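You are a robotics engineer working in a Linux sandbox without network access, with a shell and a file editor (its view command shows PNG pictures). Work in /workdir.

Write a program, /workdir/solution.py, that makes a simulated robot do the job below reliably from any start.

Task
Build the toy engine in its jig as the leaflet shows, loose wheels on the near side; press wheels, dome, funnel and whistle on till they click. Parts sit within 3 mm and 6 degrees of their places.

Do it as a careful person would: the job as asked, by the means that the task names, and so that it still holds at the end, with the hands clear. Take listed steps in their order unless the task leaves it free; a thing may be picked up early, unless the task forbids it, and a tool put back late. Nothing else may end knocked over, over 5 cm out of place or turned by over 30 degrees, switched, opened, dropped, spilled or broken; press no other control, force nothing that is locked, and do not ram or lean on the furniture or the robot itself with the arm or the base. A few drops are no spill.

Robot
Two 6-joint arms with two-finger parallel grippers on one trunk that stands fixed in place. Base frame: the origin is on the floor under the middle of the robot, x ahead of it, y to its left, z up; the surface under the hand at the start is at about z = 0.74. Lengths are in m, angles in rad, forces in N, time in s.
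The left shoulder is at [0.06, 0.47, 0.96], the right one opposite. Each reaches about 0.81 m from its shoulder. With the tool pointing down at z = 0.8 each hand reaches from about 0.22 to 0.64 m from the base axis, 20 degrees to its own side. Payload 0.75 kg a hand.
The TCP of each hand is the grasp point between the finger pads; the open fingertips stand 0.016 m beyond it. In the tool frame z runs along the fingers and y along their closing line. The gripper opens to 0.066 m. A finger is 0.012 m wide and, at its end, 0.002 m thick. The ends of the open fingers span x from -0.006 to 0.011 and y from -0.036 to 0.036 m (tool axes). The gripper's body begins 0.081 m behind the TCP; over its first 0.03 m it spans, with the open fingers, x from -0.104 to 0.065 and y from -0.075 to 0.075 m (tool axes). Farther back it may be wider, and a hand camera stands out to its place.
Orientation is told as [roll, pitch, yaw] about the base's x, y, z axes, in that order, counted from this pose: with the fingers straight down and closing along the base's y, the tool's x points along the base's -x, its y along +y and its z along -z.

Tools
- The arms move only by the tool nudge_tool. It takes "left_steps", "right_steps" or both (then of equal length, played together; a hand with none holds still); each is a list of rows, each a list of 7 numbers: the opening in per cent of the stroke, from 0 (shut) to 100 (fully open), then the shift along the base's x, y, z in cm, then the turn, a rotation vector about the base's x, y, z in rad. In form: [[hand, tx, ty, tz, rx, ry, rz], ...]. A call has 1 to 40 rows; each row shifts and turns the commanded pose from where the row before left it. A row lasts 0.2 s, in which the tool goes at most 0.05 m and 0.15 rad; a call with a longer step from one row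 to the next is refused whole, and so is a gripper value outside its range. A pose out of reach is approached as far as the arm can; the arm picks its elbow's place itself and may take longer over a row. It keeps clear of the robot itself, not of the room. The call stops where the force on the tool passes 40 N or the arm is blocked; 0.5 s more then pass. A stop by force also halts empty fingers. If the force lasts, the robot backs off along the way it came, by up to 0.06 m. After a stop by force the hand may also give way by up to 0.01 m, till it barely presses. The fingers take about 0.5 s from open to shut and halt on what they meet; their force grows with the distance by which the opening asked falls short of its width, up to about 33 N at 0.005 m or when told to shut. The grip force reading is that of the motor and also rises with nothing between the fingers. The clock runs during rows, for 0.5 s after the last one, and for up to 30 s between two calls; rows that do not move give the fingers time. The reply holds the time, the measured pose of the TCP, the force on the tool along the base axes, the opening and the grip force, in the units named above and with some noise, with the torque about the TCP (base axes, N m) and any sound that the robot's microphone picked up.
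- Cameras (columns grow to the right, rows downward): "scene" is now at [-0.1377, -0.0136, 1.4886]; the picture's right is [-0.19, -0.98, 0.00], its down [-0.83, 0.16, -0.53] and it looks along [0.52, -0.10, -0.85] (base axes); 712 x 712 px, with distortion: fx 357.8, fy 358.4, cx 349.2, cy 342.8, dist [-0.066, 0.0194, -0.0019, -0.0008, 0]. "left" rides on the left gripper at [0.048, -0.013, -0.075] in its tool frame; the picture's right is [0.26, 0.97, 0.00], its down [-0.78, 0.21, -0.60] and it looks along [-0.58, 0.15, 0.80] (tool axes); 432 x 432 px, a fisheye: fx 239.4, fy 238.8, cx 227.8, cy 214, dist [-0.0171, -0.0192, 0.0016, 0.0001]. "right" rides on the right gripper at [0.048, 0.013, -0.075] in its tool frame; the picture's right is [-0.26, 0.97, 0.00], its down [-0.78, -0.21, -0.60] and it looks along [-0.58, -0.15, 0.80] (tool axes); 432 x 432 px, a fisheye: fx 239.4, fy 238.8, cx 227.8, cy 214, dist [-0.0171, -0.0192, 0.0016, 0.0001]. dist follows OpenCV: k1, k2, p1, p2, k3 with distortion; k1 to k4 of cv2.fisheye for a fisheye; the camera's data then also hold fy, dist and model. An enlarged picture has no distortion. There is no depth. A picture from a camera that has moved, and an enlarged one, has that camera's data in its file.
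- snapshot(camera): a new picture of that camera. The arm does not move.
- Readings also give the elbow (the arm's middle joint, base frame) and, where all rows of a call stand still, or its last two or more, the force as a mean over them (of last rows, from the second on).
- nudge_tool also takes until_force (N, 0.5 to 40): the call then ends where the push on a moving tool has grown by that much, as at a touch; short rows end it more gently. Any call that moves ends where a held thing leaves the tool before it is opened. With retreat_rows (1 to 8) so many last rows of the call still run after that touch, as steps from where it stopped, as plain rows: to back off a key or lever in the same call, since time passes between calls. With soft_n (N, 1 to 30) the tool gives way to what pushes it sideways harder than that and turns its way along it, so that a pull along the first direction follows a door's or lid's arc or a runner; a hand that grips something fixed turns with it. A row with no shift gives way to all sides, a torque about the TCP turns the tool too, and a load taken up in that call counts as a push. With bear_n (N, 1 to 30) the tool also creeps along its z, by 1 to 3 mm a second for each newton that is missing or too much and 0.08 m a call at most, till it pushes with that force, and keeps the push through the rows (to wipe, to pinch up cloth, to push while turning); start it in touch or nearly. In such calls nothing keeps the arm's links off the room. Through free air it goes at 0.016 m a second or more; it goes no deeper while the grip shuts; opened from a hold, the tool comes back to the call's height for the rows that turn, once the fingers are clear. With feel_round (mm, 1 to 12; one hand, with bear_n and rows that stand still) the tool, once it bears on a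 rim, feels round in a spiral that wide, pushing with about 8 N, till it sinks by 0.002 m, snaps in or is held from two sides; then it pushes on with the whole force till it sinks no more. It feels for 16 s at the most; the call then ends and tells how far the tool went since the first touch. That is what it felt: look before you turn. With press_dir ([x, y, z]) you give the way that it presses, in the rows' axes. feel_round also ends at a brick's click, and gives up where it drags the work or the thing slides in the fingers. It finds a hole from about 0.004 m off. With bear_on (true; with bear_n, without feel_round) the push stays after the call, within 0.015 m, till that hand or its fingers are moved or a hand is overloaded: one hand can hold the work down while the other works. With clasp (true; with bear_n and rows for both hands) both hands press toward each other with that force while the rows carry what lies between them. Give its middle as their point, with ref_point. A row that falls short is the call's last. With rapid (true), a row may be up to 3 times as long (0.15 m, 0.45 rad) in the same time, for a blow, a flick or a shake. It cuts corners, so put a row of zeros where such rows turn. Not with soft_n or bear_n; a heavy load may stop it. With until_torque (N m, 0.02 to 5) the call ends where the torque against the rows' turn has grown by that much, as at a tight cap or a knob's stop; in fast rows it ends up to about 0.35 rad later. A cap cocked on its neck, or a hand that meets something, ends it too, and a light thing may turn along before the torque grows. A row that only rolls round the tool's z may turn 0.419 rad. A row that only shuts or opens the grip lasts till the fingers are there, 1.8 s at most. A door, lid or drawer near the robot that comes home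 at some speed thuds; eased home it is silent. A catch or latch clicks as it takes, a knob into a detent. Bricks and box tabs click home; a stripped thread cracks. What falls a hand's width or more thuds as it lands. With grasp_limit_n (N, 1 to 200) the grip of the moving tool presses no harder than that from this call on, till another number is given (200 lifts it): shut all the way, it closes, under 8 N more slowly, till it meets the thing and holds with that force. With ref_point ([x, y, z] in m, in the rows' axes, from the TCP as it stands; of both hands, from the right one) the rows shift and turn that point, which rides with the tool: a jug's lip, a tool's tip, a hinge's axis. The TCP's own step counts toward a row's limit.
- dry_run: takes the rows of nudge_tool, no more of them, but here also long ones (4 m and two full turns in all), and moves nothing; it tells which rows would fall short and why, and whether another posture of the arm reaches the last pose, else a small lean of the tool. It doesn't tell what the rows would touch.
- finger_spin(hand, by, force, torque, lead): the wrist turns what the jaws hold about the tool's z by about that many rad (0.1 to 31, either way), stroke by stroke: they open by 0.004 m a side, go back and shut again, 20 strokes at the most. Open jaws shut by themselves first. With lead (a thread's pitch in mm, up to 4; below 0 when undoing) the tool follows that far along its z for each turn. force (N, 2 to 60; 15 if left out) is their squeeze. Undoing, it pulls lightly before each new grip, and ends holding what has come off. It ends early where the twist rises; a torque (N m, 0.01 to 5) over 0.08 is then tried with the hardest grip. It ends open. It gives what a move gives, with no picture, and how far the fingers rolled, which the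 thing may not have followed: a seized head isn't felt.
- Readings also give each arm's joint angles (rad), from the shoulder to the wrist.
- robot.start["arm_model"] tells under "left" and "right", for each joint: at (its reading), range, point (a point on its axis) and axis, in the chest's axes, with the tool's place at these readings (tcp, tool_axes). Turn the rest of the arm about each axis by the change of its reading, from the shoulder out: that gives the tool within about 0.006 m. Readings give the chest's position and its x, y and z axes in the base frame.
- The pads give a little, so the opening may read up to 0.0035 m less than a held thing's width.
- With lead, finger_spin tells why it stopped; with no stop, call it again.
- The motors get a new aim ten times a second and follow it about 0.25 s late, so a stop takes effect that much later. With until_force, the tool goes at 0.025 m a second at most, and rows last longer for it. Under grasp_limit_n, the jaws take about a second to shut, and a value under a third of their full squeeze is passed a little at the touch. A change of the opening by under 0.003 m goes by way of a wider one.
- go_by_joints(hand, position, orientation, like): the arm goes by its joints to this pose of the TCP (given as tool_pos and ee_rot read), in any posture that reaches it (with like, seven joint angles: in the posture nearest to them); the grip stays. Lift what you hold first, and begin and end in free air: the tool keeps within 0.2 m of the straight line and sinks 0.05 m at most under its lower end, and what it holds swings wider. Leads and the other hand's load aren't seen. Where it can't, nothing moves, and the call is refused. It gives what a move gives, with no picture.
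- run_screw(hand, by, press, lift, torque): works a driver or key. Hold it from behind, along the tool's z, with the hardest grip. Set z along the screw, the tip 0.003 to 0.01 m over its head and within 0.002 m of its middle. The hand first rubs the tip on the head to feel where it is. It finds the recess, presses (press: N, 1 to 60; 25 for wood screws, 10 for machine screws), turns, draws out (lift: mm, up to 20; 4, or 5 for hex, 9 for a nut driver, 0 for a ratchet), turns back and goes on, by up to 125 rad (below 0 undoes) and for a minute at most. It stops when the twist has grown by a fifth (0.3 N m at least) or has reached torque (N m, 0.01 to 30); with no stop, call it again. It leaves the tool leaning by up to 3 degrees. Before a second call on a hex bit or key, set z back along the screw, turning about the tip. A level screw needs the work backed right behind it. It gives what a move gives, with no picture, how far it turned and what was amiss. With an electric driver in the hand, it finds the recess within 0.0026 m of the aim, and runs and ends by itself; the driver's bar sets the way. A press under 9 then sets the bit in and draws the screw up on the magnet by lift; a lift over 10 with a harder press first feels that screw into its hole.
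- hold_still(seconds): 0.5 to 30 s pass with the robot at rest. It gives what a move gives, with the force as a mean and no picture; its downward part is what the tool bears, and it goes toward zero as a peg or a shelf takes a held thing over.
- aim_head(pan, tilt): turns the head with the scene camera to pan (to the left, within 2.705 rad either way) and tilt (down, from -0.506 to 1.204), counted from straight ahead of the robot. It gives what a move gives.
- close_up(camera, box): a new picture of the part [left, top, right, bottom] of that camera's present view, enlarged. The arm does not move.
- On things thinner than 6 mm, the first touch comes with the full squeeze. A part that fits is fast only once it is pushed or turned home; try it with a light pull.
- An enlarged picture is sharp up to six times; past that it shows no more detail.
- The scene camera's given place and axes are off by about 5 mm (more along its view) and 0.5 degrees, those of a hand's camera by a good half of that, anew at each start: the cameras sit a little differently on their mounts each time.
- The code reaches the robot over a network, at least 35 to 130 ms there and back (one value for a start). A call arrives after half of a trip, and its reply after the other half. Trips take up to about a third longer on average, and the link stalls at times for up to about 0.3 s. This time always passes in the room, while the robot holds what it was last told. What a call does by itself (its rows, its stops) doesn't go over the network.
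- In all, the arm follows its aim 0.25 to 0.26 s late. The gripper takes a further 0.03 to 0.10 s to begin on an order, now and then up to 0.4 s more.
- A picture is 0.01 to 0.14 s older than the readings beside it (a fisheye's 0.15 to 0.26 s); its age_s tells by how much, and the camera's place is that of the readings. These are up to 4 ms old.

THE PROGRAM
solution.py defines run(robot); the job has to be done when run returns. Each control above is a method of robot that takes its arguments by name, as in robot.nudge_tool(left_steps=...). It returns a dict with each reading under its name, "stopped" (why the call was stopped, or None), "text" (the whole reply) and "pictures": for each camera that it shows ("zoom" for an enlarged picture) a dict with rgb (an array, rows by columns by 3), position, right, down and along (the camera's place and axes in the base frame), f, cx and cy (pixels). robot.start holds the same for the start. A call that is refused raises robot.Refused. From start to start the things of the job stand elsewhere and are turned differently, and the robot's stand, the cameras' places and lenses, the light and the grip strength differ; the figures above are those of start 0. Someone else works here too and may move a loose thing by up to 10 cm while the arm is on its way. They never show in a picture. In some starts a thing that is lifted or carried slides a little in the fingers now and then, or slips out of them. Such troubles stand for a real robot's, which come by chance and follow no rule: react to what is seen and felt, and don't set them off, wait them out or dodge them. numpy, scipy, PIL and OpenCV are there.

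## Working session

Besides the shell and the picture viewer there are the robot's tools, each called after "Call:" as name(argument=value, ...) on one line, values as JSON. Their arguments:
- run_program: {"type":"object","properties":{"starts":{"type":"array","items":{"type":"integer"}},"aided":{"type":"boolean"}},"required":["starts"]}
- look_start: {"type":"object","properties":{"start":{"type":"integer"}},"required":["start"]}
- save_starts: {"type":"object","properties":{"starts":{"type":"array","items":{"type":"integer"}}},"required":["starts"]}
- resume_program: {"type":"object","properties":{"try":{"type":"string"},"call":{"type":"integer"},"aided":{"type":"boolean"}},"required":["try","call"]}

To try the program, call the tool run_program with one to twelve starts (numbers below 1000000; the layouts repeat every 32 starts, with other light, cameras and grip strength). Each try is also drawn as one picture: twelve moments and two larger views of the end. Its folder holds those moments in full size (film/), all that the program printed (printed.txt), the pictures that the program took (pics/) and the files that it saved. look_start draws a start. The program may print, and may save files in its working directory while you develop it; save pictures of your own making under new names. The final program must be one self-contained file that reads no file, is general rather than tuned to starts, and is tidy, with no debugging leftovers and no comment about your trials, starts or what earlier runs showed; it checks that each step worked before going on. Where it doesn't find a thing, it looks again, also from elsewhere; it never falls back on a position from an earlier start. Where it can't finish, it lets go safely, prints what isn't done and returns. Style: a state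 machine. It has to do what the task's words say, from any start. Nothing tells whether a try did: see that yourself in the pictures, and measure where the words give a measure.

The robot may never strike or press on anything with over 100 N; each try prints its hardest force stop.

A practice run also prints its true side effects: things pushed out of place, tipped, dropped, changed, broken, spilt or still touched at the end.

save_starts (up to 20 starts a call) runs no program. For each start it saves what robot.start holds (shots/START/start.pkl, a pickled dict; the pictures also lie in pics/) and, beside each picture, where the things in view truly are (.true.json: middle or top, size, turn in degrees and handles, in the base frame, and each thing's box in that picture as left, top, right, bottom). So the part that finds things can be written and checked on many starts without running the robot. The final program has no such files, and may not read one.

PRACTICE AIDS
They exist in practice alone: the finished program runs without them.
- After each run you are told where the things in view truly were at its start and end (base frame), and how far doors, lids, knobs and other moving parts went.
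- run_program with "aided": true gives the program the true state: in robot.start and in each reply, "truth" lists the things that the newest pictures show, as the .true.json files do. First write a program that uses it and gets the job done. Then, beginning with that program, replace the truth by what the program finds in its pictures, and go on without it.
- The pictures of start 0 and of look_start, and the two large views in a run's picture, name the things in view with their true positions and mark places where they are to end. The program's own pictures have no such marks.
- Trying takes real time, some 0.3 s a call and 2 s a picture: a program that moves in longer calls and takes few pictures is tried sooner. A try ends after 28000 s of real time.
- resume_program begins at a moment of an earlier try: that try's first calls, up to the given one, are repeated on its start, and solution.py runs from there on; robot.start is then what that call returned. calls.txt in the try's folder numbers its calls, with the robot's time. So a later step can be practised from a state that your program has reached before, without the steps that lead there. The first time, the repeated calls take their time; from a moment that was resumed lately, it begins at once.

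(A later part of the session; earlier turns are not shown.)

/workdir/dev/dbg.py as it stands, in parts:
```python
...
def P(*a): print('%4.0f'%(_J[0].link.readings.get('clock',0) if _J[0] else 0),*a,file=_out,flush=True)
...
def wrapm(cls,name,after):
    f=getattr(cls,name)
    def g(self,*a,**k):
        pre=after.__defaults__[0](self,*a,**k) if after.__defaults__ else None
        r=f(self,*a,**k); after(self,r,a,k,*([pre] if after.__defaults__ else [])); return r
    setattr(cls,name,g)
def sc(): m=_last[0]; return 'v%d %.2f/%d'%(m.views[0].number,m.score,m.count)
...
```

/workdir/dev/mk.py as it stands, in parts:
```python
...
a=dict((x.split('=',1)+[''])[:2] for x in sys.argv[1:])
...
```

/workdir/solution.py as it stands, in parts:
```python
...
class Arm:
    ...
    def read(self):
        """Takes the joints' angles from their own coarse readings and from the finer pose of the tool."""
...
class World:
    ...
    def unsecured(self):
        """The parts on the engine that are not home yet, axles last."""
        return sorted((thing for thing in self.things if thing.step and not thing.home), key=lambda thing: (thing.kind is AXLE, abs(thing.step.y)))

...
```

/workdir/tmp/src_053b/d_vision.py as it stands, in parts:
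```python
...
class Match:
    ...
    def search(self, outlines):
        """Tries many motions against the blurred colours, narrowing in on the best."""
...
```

```bash
cd /workdir; cat src/e_arm.py src/f_world.py
```

```text
# ----------------------------------------------------------------------------- arms

SHOULDERS = {"left": np.array([0.06, 0.47, 0.96]), "right": np.array([0.06, -0.47, 0.96])}
UPPER_ARM, CRANK, FOREARM, HAND_LENGTH = 0.30586, 0.1961, 0.2999, 0.1998
JOINT_RANGE = np.array([(-1.75, 1.75), (-1.7, 1.21), (0.2, 3.0), (-2.2, 2.2), (0.13, 2.17), (-3.0, 3.0)]).T
JOINT_SIGNS = {"left": np.array([-1, 1, 1, -1, 1, -1]), "right": np.ones(6)}
COMPLIANCE = np.array([2.9, 2.9, 2.1, 4.0, 4.0, 4.0]) * 1e-3
REVERSAL_DOUBTS = np.array([3.0, 0.7, 1.5, 5.0, 5.0, 5.0]) * 1e-3
DOWN = np.diag([-1.0, 1.0, -1.0])
CAMERA_MOUNTS = {hand: pose((0.0481, -side * 0.0127, -0.0745), rot(Z * -side * 0.2588) @ rot(Y * -0.6395) @ rot(Z * np.pi / 2))
                 for hand, side in zip(HANDS, (1, -1))}


def about_y(angle):
    c, s = np.cos(angle), np.sin(angle)
    return np.array([[c, 0, s], [0, 1, 0], [-s, 0, c]])


def about_z(angle):
    c, s = np.cos(angle), np.sin(angle)
    return np.array([[c, -s, 0], [s, c, 0], [0, 0, 1]])


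def links(hand, q):
    """The tool's pose, and a point on each joint's axis with its direction."""
    waist = about_z(q[0])
    forearm = waist @ about_y(q[1] + q[2])
    rolled = forearm @ about_z(q[3])
    tool = rolled @ about_y(q[4]) @ about_z(q[5])
    shoulder = SHOULDERS[hand]
    elbow = shoulder + waist @ about_y(q[1] + CRANK)[:, 2] * UPPER_ARM
    wrist = elbow + forearm[:, 2] * FOREARM
    return (pose(wrist + tool[:, 2] * HAND_LENGTH, tool), np.array([shoulder, shoulder, elbow, elbow, wrist, wrist]),
            np.array([Z, waist[:, 1], waist[:, 1], forearm[:, 2], rolled[:, 1], tool[:, 2]]))


def forward(hand, q):
    return links(hand, q)[0]


def inverse(hand, tools):
    """The joint angles for tool poses, with the elbow up and the wrist unflipped; NaN out of reach."""
    x, y, z = np.moveaxis(tools[..., :3, 3] - tools[..., :3, 2] * HAND_LENGTH - SHOULDERS[hand], -1, 0)
    cosine = (x * x + y * y + z * z - UPPER_ARM ** 2 - FOREARM ** 2) / (2 * UPPER_ARM * FOREARM)
    waist, bend = np.arctan2(y, x), np.arccos(np.where(np.abs(cosine) < 1, cosine, np.nan))
    lean = np.arctan2(np.hypot(x, y), z) - np.arctan2(FOREARM * np.sin(bend), UPPER_ARM + FOREARM * cosine)
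    c, s, cp, sp = np.cos(waist), np.sin(waist), np.cos(lean + bend), np.sin(lean + bend)
    forearm = np.array([[c * cp, s * cp, -sp], [-s, c, 0 * c], [c * sp, s * sp, cp]])
    m = np.einsum("ij...,...jk->ik...", forearm, tools[..., :3, :3])
    return np.stack([waist, lean - CRANK, bend + CRANK, np.arctan2(m[1, 2], m[0, 2]),
                     np.arccos(m[2, 2].clip(-1, 1)), np.arctan2(m[2, 1], -m[2, 0])], -1)


def jacobian(hand, q, point=(0, 0, 0)):
    """How a point of the tool shifts and turns with each joint."""
    tool, points, axes = links(hand, q)
    return np.c_[np.cross(axes, apply(tool, point) - points), axes].T


def sag_and_friction(hand, q):
    """How far each joint hangs past its aim, and how far it trails its aim when it turns."""
    tool, points, axes = links(hand, q)
    centres = np.array([(points[1] + points[2]) / 2, (points[2] + points[4]) / 2, points[4] + 0.08 * tool[:3, 2]])
    weights = np.array([[0, 0, 0], [7.8, 5.9, 8.8], [0, 5.9, 8.8], [0, 0, 8.8], [0, 0, 8.8], [0, 0, 0]])
    torques = np.einsum("jm,jmk,jk->j", weights, np.cross(centres - points[:, None], -Z), axes)
    return (torques * COMPLIANCE,
            np.array([2.3, 1.2, 4.5, 2.8, 2.5, 3.5]) * 1e-3 + np.abs(torques) * (0, 1.6e-3, 0, 0, 0, 0))


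class Calibration:
    """How the hands and their cameras truly lie, as learnt from pictures of the jig and the fingers.

    The world is the frame in which the jig stands where the head camera put it. The unknowns are
    the robot's place in it and, for each arm, its foot, its joints' offsets and its camera's mount."""

    DOUBTS = np.r_[0.01, 0.01, 0.001, 0.001, 0.001, 0.01,
                   np.tile(np.r_[[0.001] * 6, 0.014, 0.012, 0.014, 0.04, 0.03, 0.03, 0.002, 0.002, 0.0035, [0.004] * 3], 2)]
    NOISE = np.diag([0.25 * MM] * 3 + [0.0012] * 3) ** 2

    def __init__(self, pivot):
        self.pivot, self.sightings, self.mounts = pivot, [], []
        self.errors, self.covariance = np.zeros(len(self.DOUBTS)), np.diag(self.DOUBTS ** 2)

    @staticmethod
    def columns(hand, group):
        first = 6 + 18 * HANDS.index(hand) + 6 * ("foot", "joints", "mount").index(group)
        return slice(first, first + 6)

    def base(self, hand):
        return motion(self.errors[:6] + self.errors[self.columns(hand, "foot")], self.pivot)

    def mount(self, hand):
        return stepped(CAMERA_MOUNTS[hand], self.errors[self.columns(hand, "mount")])

    def tool(self, hand, q):
        return self.base(hand) @ forward(hand, q + self.errors[self.columns(hand, "joints")])

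    def joints(self, hand, tools):
        return inverse(hand, inv(self.base(hand)) @ tools) - self.errors[self.columns(hand, "joints")]

    def camera(self, hand, q):
        """The camera's pose, and how it shifts and turns with each unknown."""
        tool, points, axes = links(hand, q + self.errors[self.columns(hand, "joints")])
        camera, turn = tool @ self.mount(hand), tool[:3, :3]
        slopes = np.zeros((6, len(self.errors)))
        slopes[:, :6] = np.eye(6)
        slopes[:3, 3:6] = np.cross(np.eye(3), camera[:3, 3] - self.pivot).T
        slopes[:, self.columns(hand, "foot")] = slopes[:, :6]
        slopes[:, self.columns(hand, "joints")] = np.c_[np.cross(axes, camera[:3, 3] - points), axes].T
        slopes[:, self.columns(hand, "mount")] = np.kron(np.eye(2), turn)
        return self.base(hand) @ camera, slopes

    def camera_doubt(self, hand, q):
        slopes = self.camera(hand, q)[1]
        return slopes @ self.covariance @ slopes.T + self.NOISE

    def add_sighting(self, hand, q, camera, covariance):
        self.sightings.append((hand, q, camera, np.linalg.inv(covariance + self.NOISE)))
        self.solve()

    def add_mount(self, hand, mount, covariance):
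        self.mounts.append((hand, mount, np.linalg.inv(covariance + self.NOISE * 2)))
        self.solve()

    def solve(self):
        """Least squares over all that was seen; what disagrees with the rest counts for less."""
        for attempt in range(3):
            rows = []
            for hand, q, seen, trust in self.sightings:
                camera, slopes = self.camera(hand, q)
                rows.append((slopes, difference(seen, camera), trust))
            for hand, seen, trust in self.mounts:
                rows.append((np.eye(len(self.errors))[self.columns(hand, "mount")], difference(seen, self.mount(hand)), trust))
            information = np.diag(self.DOUBTS ** -2.0)
            pull = -information @ self.errors
            for slopes, miss, trust in rows:
                extra = slopes @ self.covariance @ slopes.T
                weight = 1 / (1 + miss @ np.linalg.solve(np.linalg.inv(trust) + extra, miss) / 30)
                information = information + weight * slopes.T @ trust @ slopes
                pull = pull + weight * slopes.T @ trust @ miss
            self.errors = self.errors + np.linalg.solve(information, pull)
        self.covariance = np.linalg.inv(information)


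class Trouble(Exception):
    """A step did not work."""


class Link:
    """The robot, with its latest readings and the sounds heard since they were last asked for."""

    def __init__(self, robot):
        self.robot, self.readings, self.sounds = robot, dict(robot.start), []

    def call(self, control, **arguments):
        try:
            reply = getattr(self.robot, control)(**arguments)
        except self.robot.Refused as refusal:
            raise Trouble(f"{control} was refused: {refusal}") from refusal
        self.readings.update(reply)
        self.sounds += [line for line in reply["text"].splitlines() if line.startswith("heard")]
        return reply

    def clicked(self):
        sounds, self.sounds = self.sounds, []
        return any(word in sound for sound in sounds for word in ("snap", "click"))


def tolerance(x, y, z, turn):
    """Tolerances from millimetres along the axes and an angle about each."""
    return np.array([x * MM, y * MM, z * MM, turn, turn, turn])


class Arm:
    """Moves one hand along true poses in the world, making up for its joints' sag and friction.

    goal is where the joints are being steered to, and aim is what the motors are told for that."""

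    def __init__(self, link, hand, calibration):
        self.link, self.hand, self.calibration = link, hand, calibration
        self.opening, self.sides = FULL_GAP, np.zeros(6)
        self.read()
        self.anchor()

    def read(self):
        """Takes the joints' angles from their own coarse readings and from the finer pose of the tool."""
        readings = self.link.readings
        angles = np.array(readings[self.hand + "_joint angles"])[[0, 1, 3, 4, 5, 6]] * JOINT_SIGNS[self.hand]
        roll, pitch, yaw = readings[self.hand + "_ee_rot"]
        tool = pose(readings[self.hand + "_tool_pos"], about_z(yaw) @ about_y(pitch) @ rot(X * roll) @ DOWN)
        weights = np.repeat([6.0, 0.5], 3)
        rows = np.r_[jacobian(self.hand, angles) * weights[:, None], np.eye(6)]
        miss = np.r_[difference(tool, forward(self.hand, angles)) * weights, np.zeros(6)]
        self.q = angles + np.linalg.lstsq(rows, miss, rcond=None)[0]
        self.gap = readings[self.hand + "_finger_gap"]

    def anchor(self):
        """Infers the motors' aim from where the joints have come to rest in free air."""
        sag, friction = sag_and_friction(self.hand, self.q)
        self.goal, self.aim = self.q, self.q - sag + self.sides * friction

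    @property
    def tool(self):
        return self.calibration.tool(self.hand, self.q)

    def reach(self, tools):
        """The joint angles for tool poses; NaN where they are out of range."""
        q = self.calibration.joints(self.hand, tools)
        return np.where(((q > JOINT_RANGE[0]) & (q < JOINT_RANGE[1])).all(-1, keepdims=True), q, np.nan)

    def follow(self, path, **options):
        """Goes through the joint angles of a path, a row each."""
        if not np.isfinite(path).all():
            raise Trouble(f"a pose is out of the {self.hand} arm's reach")
        rows = []
        for q in path:
            turning = ((q - self.goal) * self.sides > 0) | (np.abs(q - self.goal) > 0.001)
            self.sides, self.goal = np.where(turning, np.sign(q - self.goal), self.sides), np.where(turning, q, self.goal)
            sag, friction = sag_and_friction(self.hand, self.goal)
            before, self.aim = self.aim, self.goal - sag + self.sides * friction
            step = difference(forward(self.hand, self.aim), forward(self.hand, before))
            count = int(max(norm(step[:3]) / 0.048, norm(step[3:]) / 0.145)) + 1
            rows += [[100 * float(np.clip(self.opening / FULL_GAP, 0, 1))] + (step * (100, 100, 100, 1, 1, 1) / count).tolist()] * count
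        for first_row in range(0, len(rows), 40):
            reply = self.link.call("nudge_tool", **{self.hand + "_steps": rows[first_row:first_row + 40]}, **options)
            self.read()
            if reply["stopped"]:
                self.sides = np.zeros(6)
                self.anchor()
                raise Trouble(f"the {self.hand} arm was stopped: {reply['stopped']}")

    def swing(self, goal):
        """Moves through free air, straight through the joints' angles, easing in and out."""
        self.anchor()
        path = np.linspace(self.q, goal, 17)
        poses = [forward(self.hand, q) for q in path]
        steps = np.array([difference(b, a) for a, b in zip(poses, poses[1:])])
        rows = np.r_[0, np.cumsum(np.linalg.norm(steps / np.repeat([0.032, 0.11], 3), axis=1))]
        marks = np.r_[0.4, np.arange(1.2, rows[-1] - 1.0, 1.0), rows[-1] - np.array([1.0, 0.4, 0.1, 0])]
        marks = np.unique(marks.clip(min(0.1, rows[-1]), rows[-1]))
        self.follow(np.stack([np.interp(marks, rows, column) for column in path.T], 1))

    def glide(self, target, stride=0.015):
        """Takes the tool straight to a pose through free air, easing in at the end."""
        self.anchor()
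        step = difference(target, self.tool)
        count = int(np.ceil(max(norm(step[:3]) / stride, norm(step[3:]) / 0.08, 1e-6)))
        shares = np.arange(1, count + 1) / count if count < 3 else np.r_[np.arange(1, count), count - 0.3, count] / count
        self.follow(self.calibration.joints(self.hand, np.array([stepped(self.tool, step * share) for share in shares])), soft_n=30)

    def shift(self, vector, stride=0.015):
        self.glide(shifted(self.tool, vector), stride)

    def miss(self, target, point):
        """How far a point of the tool has to shift, and the tool to turn, to get to the target."""
        return difference(target @ pose(point), self.tool @ pose(point))

    def steer(self, miss, point, tolerances, onward=np.zeros(3)):
        """Takes away a miss while going onward. A joint that has to turn back for the miss is used the least."""
        slopes = jacobian(self.hand, self.q, point)
        stride, scaled, doubts = np.linalg.solve(slopes, np.r_[onward, 0, 0, 0]), slopes / tolerances[:, None], np.full(6, 0.008)
        for _ in range(2):
            step = stride + np.linalg.solve(scaled.T @ scaled + np.diag(doubts ** -2.0), scaled.T @ (miss / tolerances))
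            doubts = np.where((step * self.sides < 0) & (np.abs(stride) < 0.002), REVERSAL_DOUBTS, 0.008)
        self.follow(np.linspace(self.goal, self.goal + step, 2 + int(norm(onward) / 0.005))[1:], soft_n=30)

    def lag(self, point):
        """How far a point of the tool is from where it is being steered to."""
        return self.miss(self.calibration.tool(self.hand, self.goal), point)[:3]

    def settle(self, target, tolerances, point=np.zeros(3), tries=6):
        """Corrects the tool's pose till each part of its miss is within the tolerances."""
        for _ in range(tries):
            miss = self.miss(target, point)
            excess = np.abs(miss / tolerances).max()
            if excess < 1:
                return
            if norm(self.lag(point)) > 8 * MM:
                raise Trouble(f"something holds the {self.hand} hand up")
            self.steer(miss, point, tolerances * 0.5 / max(1, excess / 2))

    def advance(self, target, point, way, end, stride, patience, gain=0.7):
        """Goes along a way till the target is no farther than end. Tells whether nothing held the tool up.

        It steers back to the line by a share of its miss; while something slows the tool, just its goal is kept on the line.
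        It gives up once the tool has fallen behind by patience, which presses with about a newton a millimetre."""
        behind, miss, lag = 0.0, self.miss(target, point), self.lag(point)
        while (left := miss[:3] @ way) > end + 0.4 * MM:
            onward, aside = min(stride, max(left - end, 1 * MM)), miss if behind < 1 * MM else np.r_[miss[:3] - lag, 0, 0, 0]
            self.steer((aside - np.r_[way * (aside[:3] @ way), 0, 0, 0]) * gain, point, tolerance(0.3, 0.3, 0.3, 0.004), way * onward)
            miss, lag = self.miss(target, point), self.lag(point)
            lost = onward - (left - miss[:3] @ way)
            behind = behind + lost if lost > 0.3 * onward else 0.0
            if behind > (patience if lag @ way > 0.7 * patience else 3 * patience) or norm(np.cross(lag, way)) > 7 * MM:
                return False
        return True

    def bear(self, force, point):
        """Loads the joints so that a point of the tool presses with a force on what it rests against."""
        goal = self.q + COMPLIANCE * (jacobian(self.hand, self.q, point)[:3].T @ force)
        self.follow(np.linspace(self.goal, goal, 4)[1:], soft_n=30)

    def rub(self, point, stroke):
        """Slides a point of the tool to and fro while it bears on a rim. Tells whether it has sunk in."""
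        level = apply(self.tool, point)[2]
        self.bear(-Z * 3.5, point)
        for side in [1] * 3 + [-1] * 6 + [1] * 7:
            self.steer(np.zeros(6), point, tolerance(1, 1, 1, 0.01), stroke * side)
            if apply(self.tool, point)[2] < level - 1.3 * MM:
                self.relax()
                return True
        return False

    def relax(self):
        self.bear(np.zeros(3), np.zeros(3))

    def set_gap(self, opening, grip=200):
        self.opening = opening
        self.follow([self.goal] * 4, grasp_limit_n=grip)


# ----------------------------------------------------------------------------- the table

class Thing:
    """One part, where it is believed to be.

    On the engine it has the step that put it there, and it is home once it has clicked or is known to be right down.
    An axle is astray once it has been pushed back in its slot."""

    def __init__(self, kind, place, step=None):
        self.kind, self.pose, self.step, self.relays, self.presses = kind, place, step, 0, 0
        self.home = self.astray = False

    @property
    def bodies(self):
        return self.kind.bodies(self.pose)

    @property
    def middle(self):
        return apply(self.pose, self.kind.middle)

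    @property
    def upright(self):
        return (abs(self.pose[2, 2]) if self.kind.flips else self.pose[2, 2]) > 0.95

    @property
    def propped(self):
        """Whether it lies as it only can when it leans on something."""
        ups = (self.pose @ self.kind.symmetries)[:, 2, :3]
        return max((ups @ rest[2, :3]).max() for rest in self.kind.rests) < (0.99 if self.kind.round else 0.998)

    def doubt(self, shift, height, turn):
        """Its likely motions on the table; one that leans may also tilt."""
        tilt = turn * self.propped
        return spread_of((shift, shift, max(height, 0.01 * tilt)), (tilt, tilt, 0 if self.kind.round and self.upright and not tilt else turn))


class World:
    """The jig, the leaflet and the parts that have been found. Ghosts are finds that a closer look has not borne out."""

    def __init__(self):
        self.jig, self.leaflet, self.things, self.ghosts = None, None, [], []

    def fixtures(self):
        leaflet = [] if self.leaflet is None else [Body(LEAFLET, self.leaflet, "white")]
        return [Body(STAND, np.eye(4), "black")] + leaflet

    def engine(self, without=None):
        return [Body(JIG, self.jig, "wood")] + [body for thing in self.things if thing.step and thing is not without
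                                                for body in thing.bodies]

    def engine_before(self, step):
        """The engine as it will stand when a step's turn has come."""
        return [Body(JIG, self.jig, "wood")] + [body for done in STEPS[:STEPS.index(step)] for body in done.kind.bodies(self.jig @ done.place)]

    def part_of(self, step):
        return next((thing for thing in self.things if thing.step is step), None)

    def in_line(self, kind, step):
        """The part of a kind that is on the engine in line with a step's place."""
        return first(thing for thing in self.things if thing.kind is kind and thing.step and thing.step.y == step.y)

    @property
    def next_step(self):
        return next(filter(self.lacks, STEPS), None)

    def lacks(self, step):
        return self.part_of(step) is None

    def loose_things(self):
        return [thing for thing in self.things if not thing.step]

    def unsecured(self):
        """The parts on the engine that are not home yet, axles last."""
        return sorted((thing for thing in self.things if thing.step and not thing.home), key=lambda thing: (thing.kind is AXLE, abs(thing.step.y)))

    def loose(self, without=None):
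        return [body for thing in self.loose_things() if thing is not without for body in thing.bodies]

    def bodies(self, without=None):
        return self.fixtures() + self.engine(without) + self.loose(without)

    def missing(self):
        """The kinds of the parts that have not been found, one entry a part."""
        return list((Counter(step.kind for step in STEPS) - Counter(thing.kind for thing in self.things)).elements())

    def forget(self, thing):
        self.things.remove(thing)
        self.ghosts.append(thing)

    def believes(self, thing):
        """Whether a find is within the arms' reach, and not where the like of it has proved false twice."""
        return (min(norm((thing.middle - shoulder)[:2]) for shoulder in SHOULDERS.values()) < 0.775
                and sum(ghost.kind is thing.kind and norm(ghost.middle - thing.middle) < 0.015 for ghost in self.ghosts) < 2)

    def mat_points(self):
        return self.jig[:3, 3] + np.mgrid[-0.2:0.2:0.008, -0.55:0.55:0.008, 0:1].reshape(3, -1).T


class Ground:
    """Views from one eye, laid flat on a stretch of the table, in which parts are found by their colours."""

    STEP = 1.5 * MM

    def __init__(self, views, low, high, known):
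        self.views, self.eye, self.low = views, views[0].eye, np.asarray(low, float)
        rows, columns = np.mgrid[low[0]:high[0]:self.STEP, low[1]:high[1]:self.STEP]
        grid = np.stack([rows, columns, np.full(rows.shape, TABLE)], -1)
        self.open = np.zeros(rows.shape, np.uint8)
        self.chances = {colour: np.zeros(rows.shape, np.float32) for colour in COLOURS[1:]}
        for view in views:
            pixels = view.project(grid)
            fresh = view.shows(pixels, 2) & (self.open == 0)
            self.open[fresh] = 1
            for colour, chance in self.chances.items():
                chance[fresh] = sample(view.chance(colour), pixels[fresh])
        self.guesses = {}
        self.cover(known)

    def cells(self, points):
        """The column and row on which the eye sees each point."""
        drop = np.maximum(self.eye[2] - points[:, 2:], 0.01)
        return ((self.eye + (points - self.eye) * (self.eye[2] - TABLE) / drop)[:, :2] - self.low)[:, ::-1] / self.STEP

    def paint(self, canvas, body, value, origin=(0, 0)):
        for corners in body.shape.corners:
            outline = cv2.convexHull(((self.cells(apply(body.pose, corners)) - origin) * 8).round().astype(np.int32))
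            cv2.fillConvexPoly(canvas, outline, value, shift=3)

    def cover(self, bodies):
        """Leaves out what these bodies hide."""
        hidden = np.zeros_like(self.open)
        for body in bodies:
            self.paint(hidden, body, 1)
        self.open &= 1 - cv2.dilate(hidden, np.ones((3, 3), np.uint8))

    def hidden(self, thing):
        """Whether most of a part would not show."""
        mask = np.zeros_like(self.open)
        for body in thing.bodies:
            self.paint(mask, body, 1)
        return (mask & self.open).sum() <= 0.5 * mask.sum()

    def patches(self, colour):
        mask = cv2.morphologyEx((self.chances[colour] > 0.5) * self.open, cv2.MORPH_OPEN, np.ones((3, 3), np.uint8))
        return [tuple(stats) for stats in cv2.connectedComponentsWithStats(mask)[2][1:] if 35 < stats[4] < 30000]

    def fit(self, kind, place, patch):
        """Slides the part's silhouette over a patch. Gives the area explained, its share of the whole, and the pose."""
        cells = self.cells(apply(place, kind.corners))
        origin = np.floor(cells.min(0)) - 4
        labels = np.zeros((np.ceil(cells.max(0)) + 5 - origin).astype(int)[::-1], np.uint8)
        for label, body in enumerate(kind.bodies(place), 1):
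            self.paint(labels, body, label, origin)
        around = cv2.dilate(labels, np.ones((7, 7), np.uint8)).astype(bool) & (labels == 0)
        margin = np.maximum(np.array(labels.shape[::-1]) - patch[2:4], 0) + 5
        corner, size = np.array(patch[:2]) - margin, np.array(patch[2:4]) + 2 * margin

        def window(image):
            return cv2.warpAffine(image, np.c_[np.eye(2), -corner], tuple(map(int, size)), flags=cv2.INTER_NEAREST)

        def slide(image, template):
            return cv2.matchTemplate(image, template.astype(np.float32), cv2.TM_CCORR)

        seen = window(self.open).astype(np.float32)
        gain = -slide(seen * window(self.chances[kind.colour]), around)
        for label, (_, colour) in enumerate(kind.pieces, 1):
            gain += slide(seen * (1.7 * window(self.chances[colour]) - 0.7), labels == label)
        _, best, _, at = cv2.minMaxLoc(gain)
        share = best / max(slide(seen, labels > 0)[at[::-1]], 0.5 * np.count_nonzero(labels))
        nearer = 1 - kind.height / 2 / (self.eye[2] - TABLE)
        return best, share, shifted(place, np.r_[(corner + at - origin)[::-1] * self.STEP * nearer, 0])

    def guess(self, kind, patch, fallen):
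        """The best fit to a patch for each way that the part can lie, the best first; standing is likelier."""
        if (kind, patch, fallen) not in self.guesses:
            centre = np.r_[self.low + (np.array(patch[:2]) + np.array(patch[2:4]) / 2)[::-1] * self.STEP, TABLE]
            centre[:2] += (self.eye - centre)[:2] * kind.height / 2 / (self.eye[2] - TABLE)
            count = 6 if kind is CAB else 30 if kind is PLATE else 12
            upright, fits = [0] if kind.round else np.arange(count) * 2 * np.pi / kind.turns / count, []
            for k, lie in enumerate(kind.lies if fallen else kind.lies[:1]):
                places = [pose(centre, rot(Z * yaw)) @ lie for yaw in (np.arange(24) * np.pi / 12 if k else upright)]
                area, share, place = self.fit(kind, max((self.fit(kind, place, patch) for place in places), key=lambda fit: fit[0])[2], patch)
                fits.append((area * (0.9 if k else 1), share, place))
            self.guesses[kind, patch, fallen] = sorted(fits, key=lambda fit: -fit[0])
        return self.guesses[kind, patch, fallen]

    def match(self, thing, hiders):
        views = [view for view in self.views if view.shows(view.project(thing.middle), -20)]
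        return Match(views or self.views, thing.bodies, hiders, thing.middle, thing.doubt(3 * MM, 0, 0.1))

    def confirms(self, thing, hiders):
        """Whether a part still lies where it was."""
        match = self.match(thing, hiders)
        return match.score > 0.62 and np.abs(match.amounts).max() < 2.5

    def find(self, kinds, hiders, fallen, believes):
        """The parts of these kinds that show, best explained first, each confirmed by its edges."""
        kinds, found, refused = list(kinds), [], set()
        while True:
            guesses = [(*self.guess(kind, patch, fallen)[0][:2], kind, patch) for kind in dict.fromkeys(kinds)
                       for patch in self.patches(kind.colour) if (kind, patch) not in refused]
            guesses = [guess for guess in guesses if guess[1] > 0.3]
            if not guesses:
                return found
            most, _, kind, patch = max(guesses, key=lambda guess: guess[0] * guess[1])
            things = [Thing(kind, place) for area, _, place in self.guess(kind, patch, fallen) if area > 0.6 * most]
            matches = [(self.match(thing, hiders + [body for other in found for body in other.bodies]), thing) for thing in things]
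            match, thing = max(matches, key=lambda pair: pair[0].score + 0.06 * pair[1].upright - 0.06 * pair[1].propped)
            if match.score < 0.62 or not believes(thing):
                refused.add((kind, patch))
                continue
            thing.pose = match.motion @ thing.pose
            found.append(thing)
            kinds.remove(kind)
            self.cover(thing.bodies)
```

```bash
cd /workdir; cat dev/dbg.py dev/x2.py dev/x3.py dev/mk.py dev/sum.sh dev/log.sh; cat tmp/t8.py
```

```text
import pickle,time,sys,traceback,os,io
from PIL import Image
np.set_printoptions(precision=2,suppress=True,linewidth=200)
_out=open('o.txt','w'); _n=[0]; _J=[None]; _calls=[0]; _t0=time.time()
def P(*a): print('%4.0f'%(_J[0].link.readings.get('clock',0) if _J[0] else 0),*a,file=_out,flush=True)
def mm(v): return np.round(np.asarray(v)*1e3,1)
_vi=View.__init__
def _view(self,p): _vi(self,p); self.rgb=np.asarray(p['rgb']); self.picture=p; _n[0]+=1; self.number=_n[0]
View.__init__=_view
_mi=Match.__init__; _last=[None]; _all=[]
def _match(self,views,bodies,hiders,pivot,spread,plain=False):
    _mi(self,views,bodies,hiders,pivot,spread,plain); v=views[0]; _last[0]=self; _all.append(self.score)
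    if v.fingers or bodies[0].colour!='white' and len(views)==1 and spread.shape[1] in (3,5) and abs(spread[2]).max()>0:
        o=Outline(v,bodies,hiders,self.motion); v.drawn=getattr(v,'drawn',[])+[(v.project(apply(self.motion,o.points)),o.rim,self.score)]
        s=648/v.rgb.shape[1]; im=cv2.resize(v.rgb,None,fx=s,fy=s,interpolation=cv2.INTER_CUBIC)
        for k,(uv,rim,sc) in enumerate(v.drawn[-4:]):
            col=[(0,255,0),(255,0,255),(0,255,255),(255,255,0)][k%4]
            for u,w in uv: cv2.circle(im,(int(((u+.5)*s-.5)*16),int(((w+.5)*s-.5)*16)),11,col,-1,cv2.LINE_AA,4)
            cv2.putText(im,'%.2f'%sc,(5,60+20*k),0,.6,col,2)
        Image.fromarray(im).save('v%03d.jpg'%v.number,quality=85)
Match.__init__=_match
def wrapm(cls,name,after):
    f=getattr(cls,name)
    def g(self,*a,**k):
        pre=after.__defaults__[0](self,*a,**k) if after.__defaults__ else None
        r=f(self,*a,**k); after(self,r,a,k,*([pre] if after.__defaults__ else [])); return r
    setattr(cls,name,g)
def sc(): m=_last[0]; return 'v%d %.2f/%d'%(m.views[0].number,m.score,m.count)
wrapm(Eyes,'sight_engine',lambda s,r,a,k: P('  engine',sc(),'none' if r is None else mm(apply(r,s.world.jig[:3,3]+Z*.07)-s.world.jig[:3,3]-Z*.07)))
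wrapm(Eyes,'locate',lambda s,r,a,k,pre=lambda s,v,t,*a,**k:t.pose: P('  locate',a[1].kind.name,sc(),bool(r),mm(difference(a[1].pose,pre))))
wrapm(Eyes,'sight_held',lambda s,r,a,k,pre=lambda s,v,l:(l.taken,len(_all)): P('  held v%d'%a[0].number,' '.join('%.2f'%m for m in _all[pre[1]:]),'n',_last[0].count,r,'SLID' if a[1].taken is not pre[0] else '',mm(difference(inv(a[1].hold),inv(pre[0]))),'gap',mm(a[1].arm.gap)))
wrapm(Eyes,'sight_axle',lambda s,r,a,k: P('  axle',sc(),bool(r),'tip',mm(apply(inv(s.world.jig)@a[1].pose,Z*.066)),'tilt %.1f'%np.degrees(np.arcsin(a[1].pose[2,2]))))
wrapm(Eyes,'sight_through_wheel',lambda s,r,a,k: P('  bore',sc(),r,'tip in wheel',mm(apply(inv(a[0].place)@a[1].pose,Z*.066)),'in jig',mm(apply(inv(s.world.jig)@a[1].pose,Z*.066))))
wrapm(Eyes,'search',lambda s,r,a,k: P('  search v%d'%a[0].number,[(t.kind.name,mm(t.middle).round()) for t in r]))
wrapm(Eyes,'survey',lambda s,r,a,k: (P('  survey missing',[x.name for x in s.world.missing()],'fallen',[(t.kind.name,mm(t.middle).round()) for t in s.world.loose_things() if not t.upright]),
   os.path.exists('world.pkl') or pickle.dump((s.world.jig,s.world.leaflet,[(t.kind.name,t.pose) for t in s.world.things]),open('world.pkl','wb'))))
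wrapm(Arm,'advance',lambda s,r,a,k,pre=lambda *a,**k:_calls[0]: _calls[0]>pre and P('  adv',r,'n',_calls[0]-pre,'end',mm(a[3]),'miss',mm(s.miss(a[0],a[1])),'lag',mm(s.tool[:3,3]-s.calibration.tool(s.hand,s.goal)[:3,3])))
wrapm(Arm,'settle',lambda s,r,a,k,pre=lambda *a,**k:_calls[0]: P('  settle n',_calls[0]-pre,mm(s.miss(a[0],a[2]))))
wrapm(Arm,'bear',lambda s,r,a,k,pre=lambda s,f,p:apply(s.tool,p): norm(a[0])>0 and P('  bear',a[0],'moved',mm(apply(s.tool,a[1])-pre),'F',s.link.readings[s.hand+'_force']))
wrapm(Arm,'set_gap',lambda s,r,a,k: P('  gap',mm(a[0]),'->',mm(s.gap)))
_lc=Link.call
def _call(self,control,**a):
    try: r=_lc(self,control,**a)
    finally: _calls[0]+=1
    if KEEP:
        rec=dict(r,pictures={c:dict(p,rgb=cv2.imencode('.png',np.asarray(p['rgb']))[1]) for c,p in (r.get('pictures') or {}).items()}); rec.pop('arm_model',0)
        with open('replies.pkl','ab') as f: pickle.dump((_calls[0],control,rec),f)
    extra=[l for l in r['text'].splitlines() if not l.startswith(('clock','left_','right_','chest','head','left joints allow','right joints allow'))]
    if control not in ('snapshot','close_up') and extra: P('  #%d'%_calls[0],control,' | '.join(extra)[:260])
    return r
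Link.call=_call
_shared={}
def _refs():
    d={('kind',k.name):k for k in {s.kind for s in STEPS}}; d.update({('step',i):s for i,s in enumerate(STEPS)}); return d
class _Pk(pickle.Pickler):
    def persistent_id(s,o):
        if o is s.robot: return 'robot'
        if isinstance(o,Kind): return ('kind',o.name)
        if isinstance(o,Step): return ('step',STEPS.index(o))
        if isinstance(o,type) and globals().get(o.__name__) is o and o.__module__==Job.__module__: return ('class',o.__name__)
def save(job,state):
    keep={k:job.link.readings.pop(k) for k in ('pictures','truth','arm_model') if k in job.link.readings}
    with open('s%04d.pkl'%_calls[0],'wb') as f: p=_Pk(f); p.robot=job.link.robot; p.dump((job,state,_calls[0],_n[0]))
    job.link.readings.update(keep)
def restore(robot,path):
    u=type('U',(pickle.Unpickler,),dict(persistent_load=lambda s,k: robot if k=='robot' else globals()[k[1]] if k[0]=='class' else _refs()[tuple(k)]))(open(path,'rb'))
    job,state,_calls[0],_n[0]=u.load(); job.link.readings.update(robot.start); _J[0]=job; return job,state
def lean(c): return round(np.degrees(np.arccos(-c.tool[2,2])))
def true(job,name='',near=None):
    t=job.link.readings.get('truth',[]); t=t.get('things',[]) if isinstance(t,dict) else t
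    return [(x['name'][-8:],x['centre'],x.get('tilt'),x.get('yaw')) for x in t if name in x['name'] and (near is None or norm(np.array(x['centre'])-near)<.05)]
_base=[0]; STOP=[lambda job,name:False]; HALT=[False]
class Halt(Exception): pass
def _state(name):
    f=getattr(Job,name)
    def g(self):
        _J[0]=self
        if name in ('choose','fit','press','recover','pick'): save(self,name)
        if STOP[0](self,name) or HALT[0] and name=='recover' and sum(self.setbacks.values())>=_base[0]+HALT[0]: raise Halt()
        P(name.upper(),'call',_calls[0],'real %.0f'%(time.time()-_t0)) if name!='choose' else 0
        t=time.time()
        try: r=f(self)
        except Trouble as e: P('TROUBLE',e); raise
        if name=='choose' and r==self.pick:
            p=self.plan; P(f'PLAN s{_calls[0]} [{self.world.next_step}] {p.thing.kind.name} at {mm(p.thing.middle[:2]).round()} {p.pick.arm.hand} lean {lean(p.pick)}>{lean(p.put)} w {mm(p.pick.grasp.width)} cost {p.pick.cost:.1f}+{p.put.cost:.1f}','FIT' if p.step else 'RAKE' if p.raked else f'to {mm(p.put.place[:2,3]).round()}','%.0fs'%(time.time()-t))
        return r
    setattr(Job,name,g)
for _s in [k for k,v in vars(Job).items() if callable(v) and v.__code__.co_argcount==1 and k not in('unpressed','unfinished')]: _state(_s)
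RESUME=[None]
def run(robot):
    try:
        if RESUME[0]: job,state=restore(robot,RESUME[0]); state=getattr(job,state); _base[0]=sum(job.setbacks.values())
        else: job=Job(robot); state=job.start
        job.run(state)
    except Halt: P('HALT')
    except Exception: P(traceback.format_exc()); print('CRASH')
    P('END calls',_calls[0],'views',_n[0],'real %.0f'%(time.time()-_t0),'cpu %.0f'%time.process_time())
TRACE=[False]
def _tr(s,r,a,k):
    if TRACE[0] and k:
        J=inv(_J[0].world.jig); t=s.tool; g=s.calibration.tool(s.hand,s.goal); am=s.calibration.tool(s.hand,s.aim+sag_and_friction(s.hand,s.goal)[0])
        print('      f%d'%_calls[0],'pads',mm(apply(J@t,PADS)),'lag',mm(apply(t,PADS)-apply(g,PADS)),'dq',mm(s.q-s.goal).round(),'sides',s.sides.astype(int),'F',s.link.readings[s.hand+'_force'],'gap',mm(s.gap),file=_out,flush=True)
wrapm(Arm,'follow',_tr)
wrapm(Hands,'poke',lambda s,r,a,k: P('  poke',a[0].step,s.out.hand,round(np.degrees(np.arccos(-s.out.tool[2,2]))),None if r is None else mm(r)))
wrapm(Eyes,'review',lambda s,r,a,k: P('  review: unsecured',[str(t.step) for t in s.world.unsecured()]))
W=[None]
def TW():
    j=_J[0]; p=apply(j.world.jig,(0,W[0].step.y,.033)); out=[]
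    for name,dx in (('axle',0),('loose',-.028)):
        t=[x for x in j.link.readings['truth'] if name in x['name'] and norm(np.array(x['centre'])-p-(dx,0,0))<.025]
        out+=[(round((x['centre'][0]-p[0])*1e3),round(x['centre'][2]*1e3),x['tilt']) for x in t]
    return out
def tips(a):
    J=inv(_J[0].world.jig)@a.tool; t=[apply(J,(PAD_MIDDLE,s*a.gap/2,FINGERTIP)) for s in (1,-1)]; t.sort(key=lambda v:-v[0]); return mm(np.r_[t[0][::2],t[1][::2]])
_p=Hands.pinch
def pinch(s,w,*a):
    W[0]=w
    try: _p(s,w,*a); P('PINCH',a,w.step,w.home,TW())
    finally: W[0]=None
Hands.pinch=pinch
wrapm(Arm,'bear',lambda s,r,a,k: W[0] and P('T',a[0].round(),tips(s),TW()))
wrapm(Arm,'set_gap',lambda s,r,a,k: W[0] and P('T gap',mm(s.gap),tips(s),TW()))
wrapm(Arm,'settle',lambda s,r,a,k: W[0] and P('T set',tips(s),TW()))
def TT(s,thing):
    t=[x for x in s.link.readings['truth'] if thing.kind.name.split()[-1] in x['name'] and ('loose' in x['name'])==(thing.kind is WHEEL) and ('roof' in x['name'])==(thing.kind is ROOF)]
    p=apply(s.world.jig@thing.step.place,thing.kind.middle); t.sort(key=lambda x:norm(np.array(x['centre'])-p))
    return [(mm(np.array(x['centre'])-p).round(),x['tilt'],x.get('yaw')) for x in t[:1]]
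wrapm(Hands,'inspect',lambda s,r,a,k,pre=lambda s,t: P('TRUE',t.step,TT(s,t)): 0)
_pf=Hands.push_flush
def push_flush(s,a):
    W[0]=a
    try: P('T before flush',TW()); _pf(s,a); P('T after flush',TW())
    finally: W[0]=None
Hands.push_flush=push_flush
def AXS():
    j=_J[0]; out=[]
    for y in SLOTS:
        p=apply(j.world.jig,(0,y*MM,.033)); t=[x for x in j.link.readings['truth'] if 'axle' in x['name'] and norm(np.array(x['centre'])-p)<.028 and x['tilt']>60]
        out+=['%d/%d/%d'%(round(x['centre'][0]*1e3)%100,round(x['centre'][2]*1e3)-773,x['tilt']) for x in t[:1]] or ['-']
    return ' '.join(out)
_ax=['']; _lc2=Link.call
def _call2(self,control,**a):
    r=_lc2(self,control,**a); j=_J[0]
    if j and j.world.jig is not None and j.world.next_step in STEPS[:7] and 'truth' in j.link.readings:
        s=AXS()
        if s!=_ax[0]: _ax[0]=s; P('AX #%d'%_calls[0],s,[f.name for f in traceback.extract_stack() if f.name in vars(Hands) or f.name in('advance','settle','glide','set_gap','bear')][-3:])
    return r
Link.call=_call2
_ra=Hands.rest_axle
def rest_axle(s,level):
    arm=s.load.arm; c=_calls[0]; _ra(s,level)
    P('RELEASE',arm.hand[0],_calls[0]-c,mm(apply(arm.tool,PADS)-apply(level,PADS)),'lag',mm(apply(arm.calibration.tool(arm.hand,arm.goal),PADS)-apply(arm.tool,PADS)),AXS())
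Hands.rest_axle=rest_axle
"""mk.py [halt] [keep] [stop=N] [resume=run/call] [x=file]"""
import sys,glob
a=dict((x.split('=',1)+[''])[:2] for x in sys.argv[1:])
s=''.join(open(f).read() for f in sorted(glob.glob('/workdir/src/*.py')))
if 'clean' not in a:
    s+='\nKEEP=%r\n'%('keep' in a)+open('/workdir/dev/dbg.py').read()
    if 'halt' in a: s+='HALT[0]=%s\n'%(a['halt'] or 1)
    if 'trace' in a: s+='TRACE[0]=True\n'
    if 'stop' in a: s+=f'STOP[0]=lambda job,name: name=="choose" and job.world.next_step is not None and STEPS.index(job.world.next_step)>={a["stop"]} and ({a["stop"]}<6 or not job.world.unsecured())\n'
    if 'resume' in a: r,c=a['resume'].split('/'); s+=f'RESUME[0]="/workdir/runs/{r}/s{int(c):04d}.pkl"\n'
    for x in a.get('x','').split(',') if 'x' in a else (): s+=open('/workdir/dev/'+x).read()
open('/workdir/solution.py','w').write(s.rstrip('\n')+'\n'); compile(s,'solution.py','exec'); print(len(s.splitlines()),'lines')
#!/bin/bash
for d in /workdir/runs/$1_start*; do echo "== $(basename $d): $(grep -c 'INSPECT' $d/o.txt) fits; $(grep 'END' $d/o.txt | sed 's/  */ /g')"; grep -E 'TROUBLE|Traceback|Error|engine is built' $d/o.txt | sed 's/  */ /g' | cut -c1-200 | head -${2:-8}; done
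#!/bin/bash
# log.sh run [from-pattern] : compact log
grep -v '^      f' /workdir/runs/$1/o.txt | awk -v pat="${2:-PLAN}" '$0~pat{p=1} p' | sed 's/  */ /g; s/\[ /[/g' | cut -c1-${3:-170}
exec(open('/workdir/dev/st.py').read())
exec(open('/workdir/dev/plan_test.py').read().split("if __name__")[0])
for call in map(int,sys.argv[1:]):
    job=state('053_start8',call); w=job.world
    t=[t for t in w.things if t.kind is BEAM and norm(t.middle[:2]-(.46,0))<.03][0]
    t0=time.time()
    st=Planner(w,job.arms,w.fixtures()+w.engine()).strokes(t); print(mm(apply(inv(w.jig),t.middle)),(inv(w.jig)@t.pose)[0,1],'%.0fs'%(time.time()-t0),[(float(round(c,1)),mm(s[:2]).round().tolist()) for c,s in st[:12]])
    p=plan_raking(w,job.arms,t)
    print(p and (p.thing.kind.name,p.raked and mm(p.stroke),p.put.arm.hand,lean(p.pick),lean(p.put),round(p.pick.cost,1),round(p.put.cost,1),'dip %.0f'%np.degrees(np.arcsin(min(1,abs(p.put.place[2,0]))))),'%.0fs'%(time.time()-t0))
```

```bash
cd /workdir; python3 - <<'EOF'
s=open('dev/dbg.py').read()
s=s.replace("pre=lambda s,v,l:(l.taken,len(_all)): P('  held v%d'%a[0].number,' '.join('%.2f'%m for m in _all[pre[1]:]),'n',_last[0].count,r,","pre=lambda s,v,l,*a,**k:(l.taken,len(_all)): P('  held v%d'%a[0].number,' '.join('%.2f'%m for m in _all[pre[1]:]),'n',_last[0].count,'%.2f'%r,")
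s=s.replace("wrapm(Eyes,'sight_through_wheel',lambda s,r,a,k: P('  bore',sc(),r,","wrapm(Eyes,'sight_through_wheel',lambda s,r,a,k: P('  bore',sc(),'hole %.2f'%_all[-2],bool(r[0]),bool(r[1]),")
s=s.replace("wrapm(Eyes,'review',lambda s,r,a,k: P('  review: unsecured',[str(t.step) for t in s.world.unsecured()]))","wrapm(Hands,'examine',lambda s,r,a,k: P('  examine',a[0].step or a[0].kind.name,bool(r)))\nwrapm(Hands,'squeeze',lambda s,r,a,k: P('  squeeze',r))")
open('dev/dbg.py','w').write(s)
EOF
python3 dev/mk.py halt=6 x=x2.py,x3.py; python3 -m pyflakes solution.py 2>&1 | head; cat dev/bore.py dev/pinch.py dev/st.py; (timeout 560 python3 tmp/t8.py 97 > tmp/a.txt 2>&1 &  timeout 560 python3 tmp/t8.py 170 > tmp/b.txt 2>&1; wait); cat tmp/a.txt tmp/b.txt
```

```text
2744 lines
python3.13: No module named pyflakes
import re,sys,glob
for d in sorted(glob.glob(f'/workdir/runs/{sys.argv[1]}_start*')):
    cur=None
    for l in open(d+'/o.txt'):
        if 'PLAN' in l:
            if cur and len(cur)>1: print(d.split('start')[-1],' '.join(cur))
            m=re.search(r'wheel at ([+-]\d+) mm\].* (left|right) lean (\S+).*FIT',l); cur=[m[1]+m[2][0]+' '+m[3]] if m else None
        elif cur is not None:
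            if ' bore ' in l:
                m=re.search(r'v\d+ (\S+)/\d+ (\w+) tip in wheel \[(.*?)\]',l); v=[float(x) for x in m[3].split()]
                cur.append('%.1f@%.0f%s'%((v[0]**2+v[1]**2)**.5,v[2],'' if m[2]=='True' else '?'))
            elif 'TROUBLE' in l: cur.append('T:'+l.split('TROUBLE')[1].strip()[-28:]); print(d.split('start')[-1],' '.join(cur)); cur=None
            elif ' TRUE ' in l: cur.append(re.search(r'array\((.*?)\)',l)[1].replace(' ','').replace('.',''))
import re,sys,glob
rows=[]
for d in sorted(sum((glob.glob(f'/workdir/runs/{a}_start*') for a in sys.argv[1:]),[])):
    T=[]
    for l in open(d+'/o.txt'):
        if re.match(r'\s*\d+ T ',l) and 'flush' not in l:
            tips=re.findall(r'\[([-\d. ]+)\]',l)[-1].split(); T.append((l.split()[2],[float(x) for x in tips],re.findall(r'\((-?\d+), (\d+), (\d+)\)',l),l))
        if 'PINCH' in l:
            sets=[t for t in T if t[0]=='set'][-1]; k=T.index(sets); g=[t for t in T[k:] if t[0]=='gap'][0]; b=T[T.index(g)-1]
            m=re.search(r'PINCH (\(.*?\)) the wheel at (\S+) mm (\w+)',l)
            rows.append((m[3],m[1],b[1][0],'%s %-8s %4s %-5s set %.1f borne %.1f z %.1f tilt %s | gap %s far %.1f near %.1f z %.1f tilt %s'%(d[-10:].replace('start','').lstrip('s/'),m[1],m[2],m[3],sets[1][0],b[1][0],b[1][1],b[2][0][2],g[3].split()[3],g[1][0],g[1][2],g[1][3],[x[2] for x in g[2]]))); T=[]
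for r in sorted(rows): print(r[3].replace("'",''))
"""loads a saved job state offline: exec this, then job=state('045_start4',391)"""
exec(open('/workdir/dev/lib.py').read())
def mm(v): return np.round(np.asarray(v)*1e3,1)
def state(run,call):
    refs={('kind',k.name):k for k in {s.kind for s in STEPS}}; refs.update({('step',i):s for i,s in enumerate(STEPS)})
    f=min(glob.glob(f'/workdir/runs/{run}/s0*.pkl')+glob.glob(f'/workdir/runs/{run}/s1*.pkl'),key=lambda f:abs(int(f[-8:-4])-call))
    u=type('U',(pickle.Unpickler,),dict(persistent_load=lambda s,k: None if k=='robot' else globals()[k[1]] if k[0]=='class' else refs[tuple(k)]))(open(f,'rb'))
    return u.load()[0]
[27.  38.2  9.8] -0.03510282971741021 7s [(2.3, [78.0, -16.0]), (2.4, [74.0, -31.0]), (4.5, [54.0, 11.0]), (4.6, [55.0, -0.0]), (4.7, [66.0, -45.0]), (5.5, [20.0, -103.0]), (5.8, [40.0, 97.0]), (6.0, [21.0, 103.0]), (6.7, [46.0, 30.0]), (6.7, [51.0, 21.0]), (6.8, [39.0, 39.0]), (6.9, [56.0, -57.0])]
('footplate', array([  20.2, -103. ,    0. ]), 'left', 45, 45, np.float64(1.2), np.float64(8.3), 'dip 90') 30s
[30.6 64.1  9.8] -0.15446424117594268 5s [(1.5, [45.0, 66.0]), (3.7, [31.0, 74.0]), (3.9, [51.0, 21.0]), (4.0, [54.0, 11.0]), (4.1, [55.0, -0.0]), (4.1, [54.0, -11.0]), (5.1, [108.0, -73.0]), (5.3, [40.0, -97.0]), (5.6, [120.0, -50.0]), (6.5, [30.0, -152.0]), (6.5, [46.0, 30.0]), (6.5, [39.0, 39.0])]
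None 27s
```

```bash
cd /workdir; python3 - <<'EOF'
s=open('dev/bore.py').read()
s=s.replace(r"""m=re.search(r'v\d+ (\S+)/\d+ (\w+) tip in wheel \[(.*?)\]',l)""",r"""m=re.search(r'v\d+ (\S+)/\d+ hole \S+ \w+ (\w+) tip in wheel \[(.*?)\]',l)""")
open('dev/bore.py','w').write(s)
EOF
cat dev/plan_test.py | head -60; cp -r src tmp/src_054; (Q=1 nohup python3 dev/plan_test.py 1 3 8 9 10 11 12 13 > tmp/pt1.txt 2>&1 &); (Q=1 nohup python3 dev/plan_test.py 0 2 4 5 6 7 14 15 > tmp/pt2.txt 2>&1 &)
```

```text
exec(open('/workdir/dev/lib.py').read())
def layouts():
    S,W=pickle.load(open('/workdir/tmp/col.pkl','rb')); W=dict(W)
    for f in sorted(glob.glob('/workdir/runs/*/world.pkl')): W[int(f.split('/')[-2].split('start')[1])%32]=pickle.load(open(f,'rb'))
    return W
def fake_arms(jig):
    cal=Calibration(jig[:3,3]); arms=[]
    for h in HANDS:
        a=Arm.__new__(Arm); a.hand=h; a.calibration=cal; a.q=a.goal=a.reach(PARKING[h]); arms.append(a)
    return arms
def world_of(st):
    W=layouts(); w=World(); w.jig=W[st][0]; w.leaflet=W[st][1]; w.things=[Thing(kind_of(n),p) for n,p in W[st][2]]; return w
def lean(c): return round(np.degrees(np.arccos(-c.tool[2,2])))
def why(w,arms,t,step):
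    pl=Planner(w,arms,w.bodies(t)); picks,fits=pl.fetches(t),pl.fits(step)
    return f'[at {t.middle[:2]} picks {np.isfinite(picks.bounds).sum()}/{len(picks.ranked(3))} fits {np.isfinite(fits.bounds).sum()}/{len(fits.ranked(3))}]'
def simulate(w,arms):
    out=[]
    for step in STEPS:
        if step.kind is KEEPER and step.y>0:
            for s in STEPS[3:6]:
                c=Planner(w,arms,w.fixtures()+w.loose()+[b for t in w.things if t.step and t.step.y!=s.y for b in t.bodies]+[Body(JIG,w.jig)]).pinches(s)
                out.append('PINCH NOPLAN' if c is None else f'pinch {c.arm.hand[0]}{lean(c)} {c.cost:.1f}')
        for n in range(12):
            c=[t for t in w.things if t.kind is step.kind and not t.step]
            if not c: out.append(step.kind.name+' none'); break
            t0=time.time(); ahead=plan_ahead(w,arms) if step in (STEPS[0],STEPS[11]) else None; p=ahead or plan_step(w,arms,step)
            if p is None or n==11: t=c[0]; out.append(f'{step} NOPLAN '+why(w,arms,t,step)); t.step=step; t.pose=w.jig@step.place; break
            t=p.thing
            out.append(f'{t.kind.name[:3]} {p.pick.arm.hand[0]}{lean(p.pick)}>{lean(p.put)} {p.pick.cost:.1f}+{p.put.cost:.1f}'+('' if p.step else f' RAKE {p.raked.kind.name} {mm(p.stroke[:2]).round()} dip {np.degrees(np.arcsin(min(1,abs(p.put.place[2,0])))):.0f}' if p.raked else ' AHEAD' if ahead else ' REL' if t.kind is step.kind else ' CLEAR')+(' %.0fs'%(time.time()-t0) if time.time()-t0>4 else ''))
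            if p.step: t.step=step; t.pose=w.jig@step.place; break
            if p.raked:
                p.raked.pose=shifted(p.raked.pose,p.stroke)
                p.raked.relays+=1
            else: t.pose=p.put.place; t.relays+=1
    return out
if __name__=='__main__':
  t0=time.time(); print({k.name:len(grasps_of(k)) for k in KINDS},'%.1fs'%(time.time()-t0))
  for st in map(int,sys.argv[1:]):
    w=world_of(st); arms=fake_arms(w.jig); t0=time.time(); out=simulate(w,arms)
    print(st,w.jig[:2,3],'%.0fs'%(time.time()-t0),'rel',sum('REL' in o for o in out),'ahead',sum('AHEAD' in o for o in out),'clear',sum('CLEAR' in o for o in out),'; '.join(o for o in out if 'NOPLAN' in o or 'RAKE' in o or 'CLEAR' in o or 'AHEAD' in o or 'none' in o or max(map(float,__import__('re').findall(r'\d+\.\d',o)))>3.5) if os.environ.get('Q') else '; '.join(out),flush=True)
```

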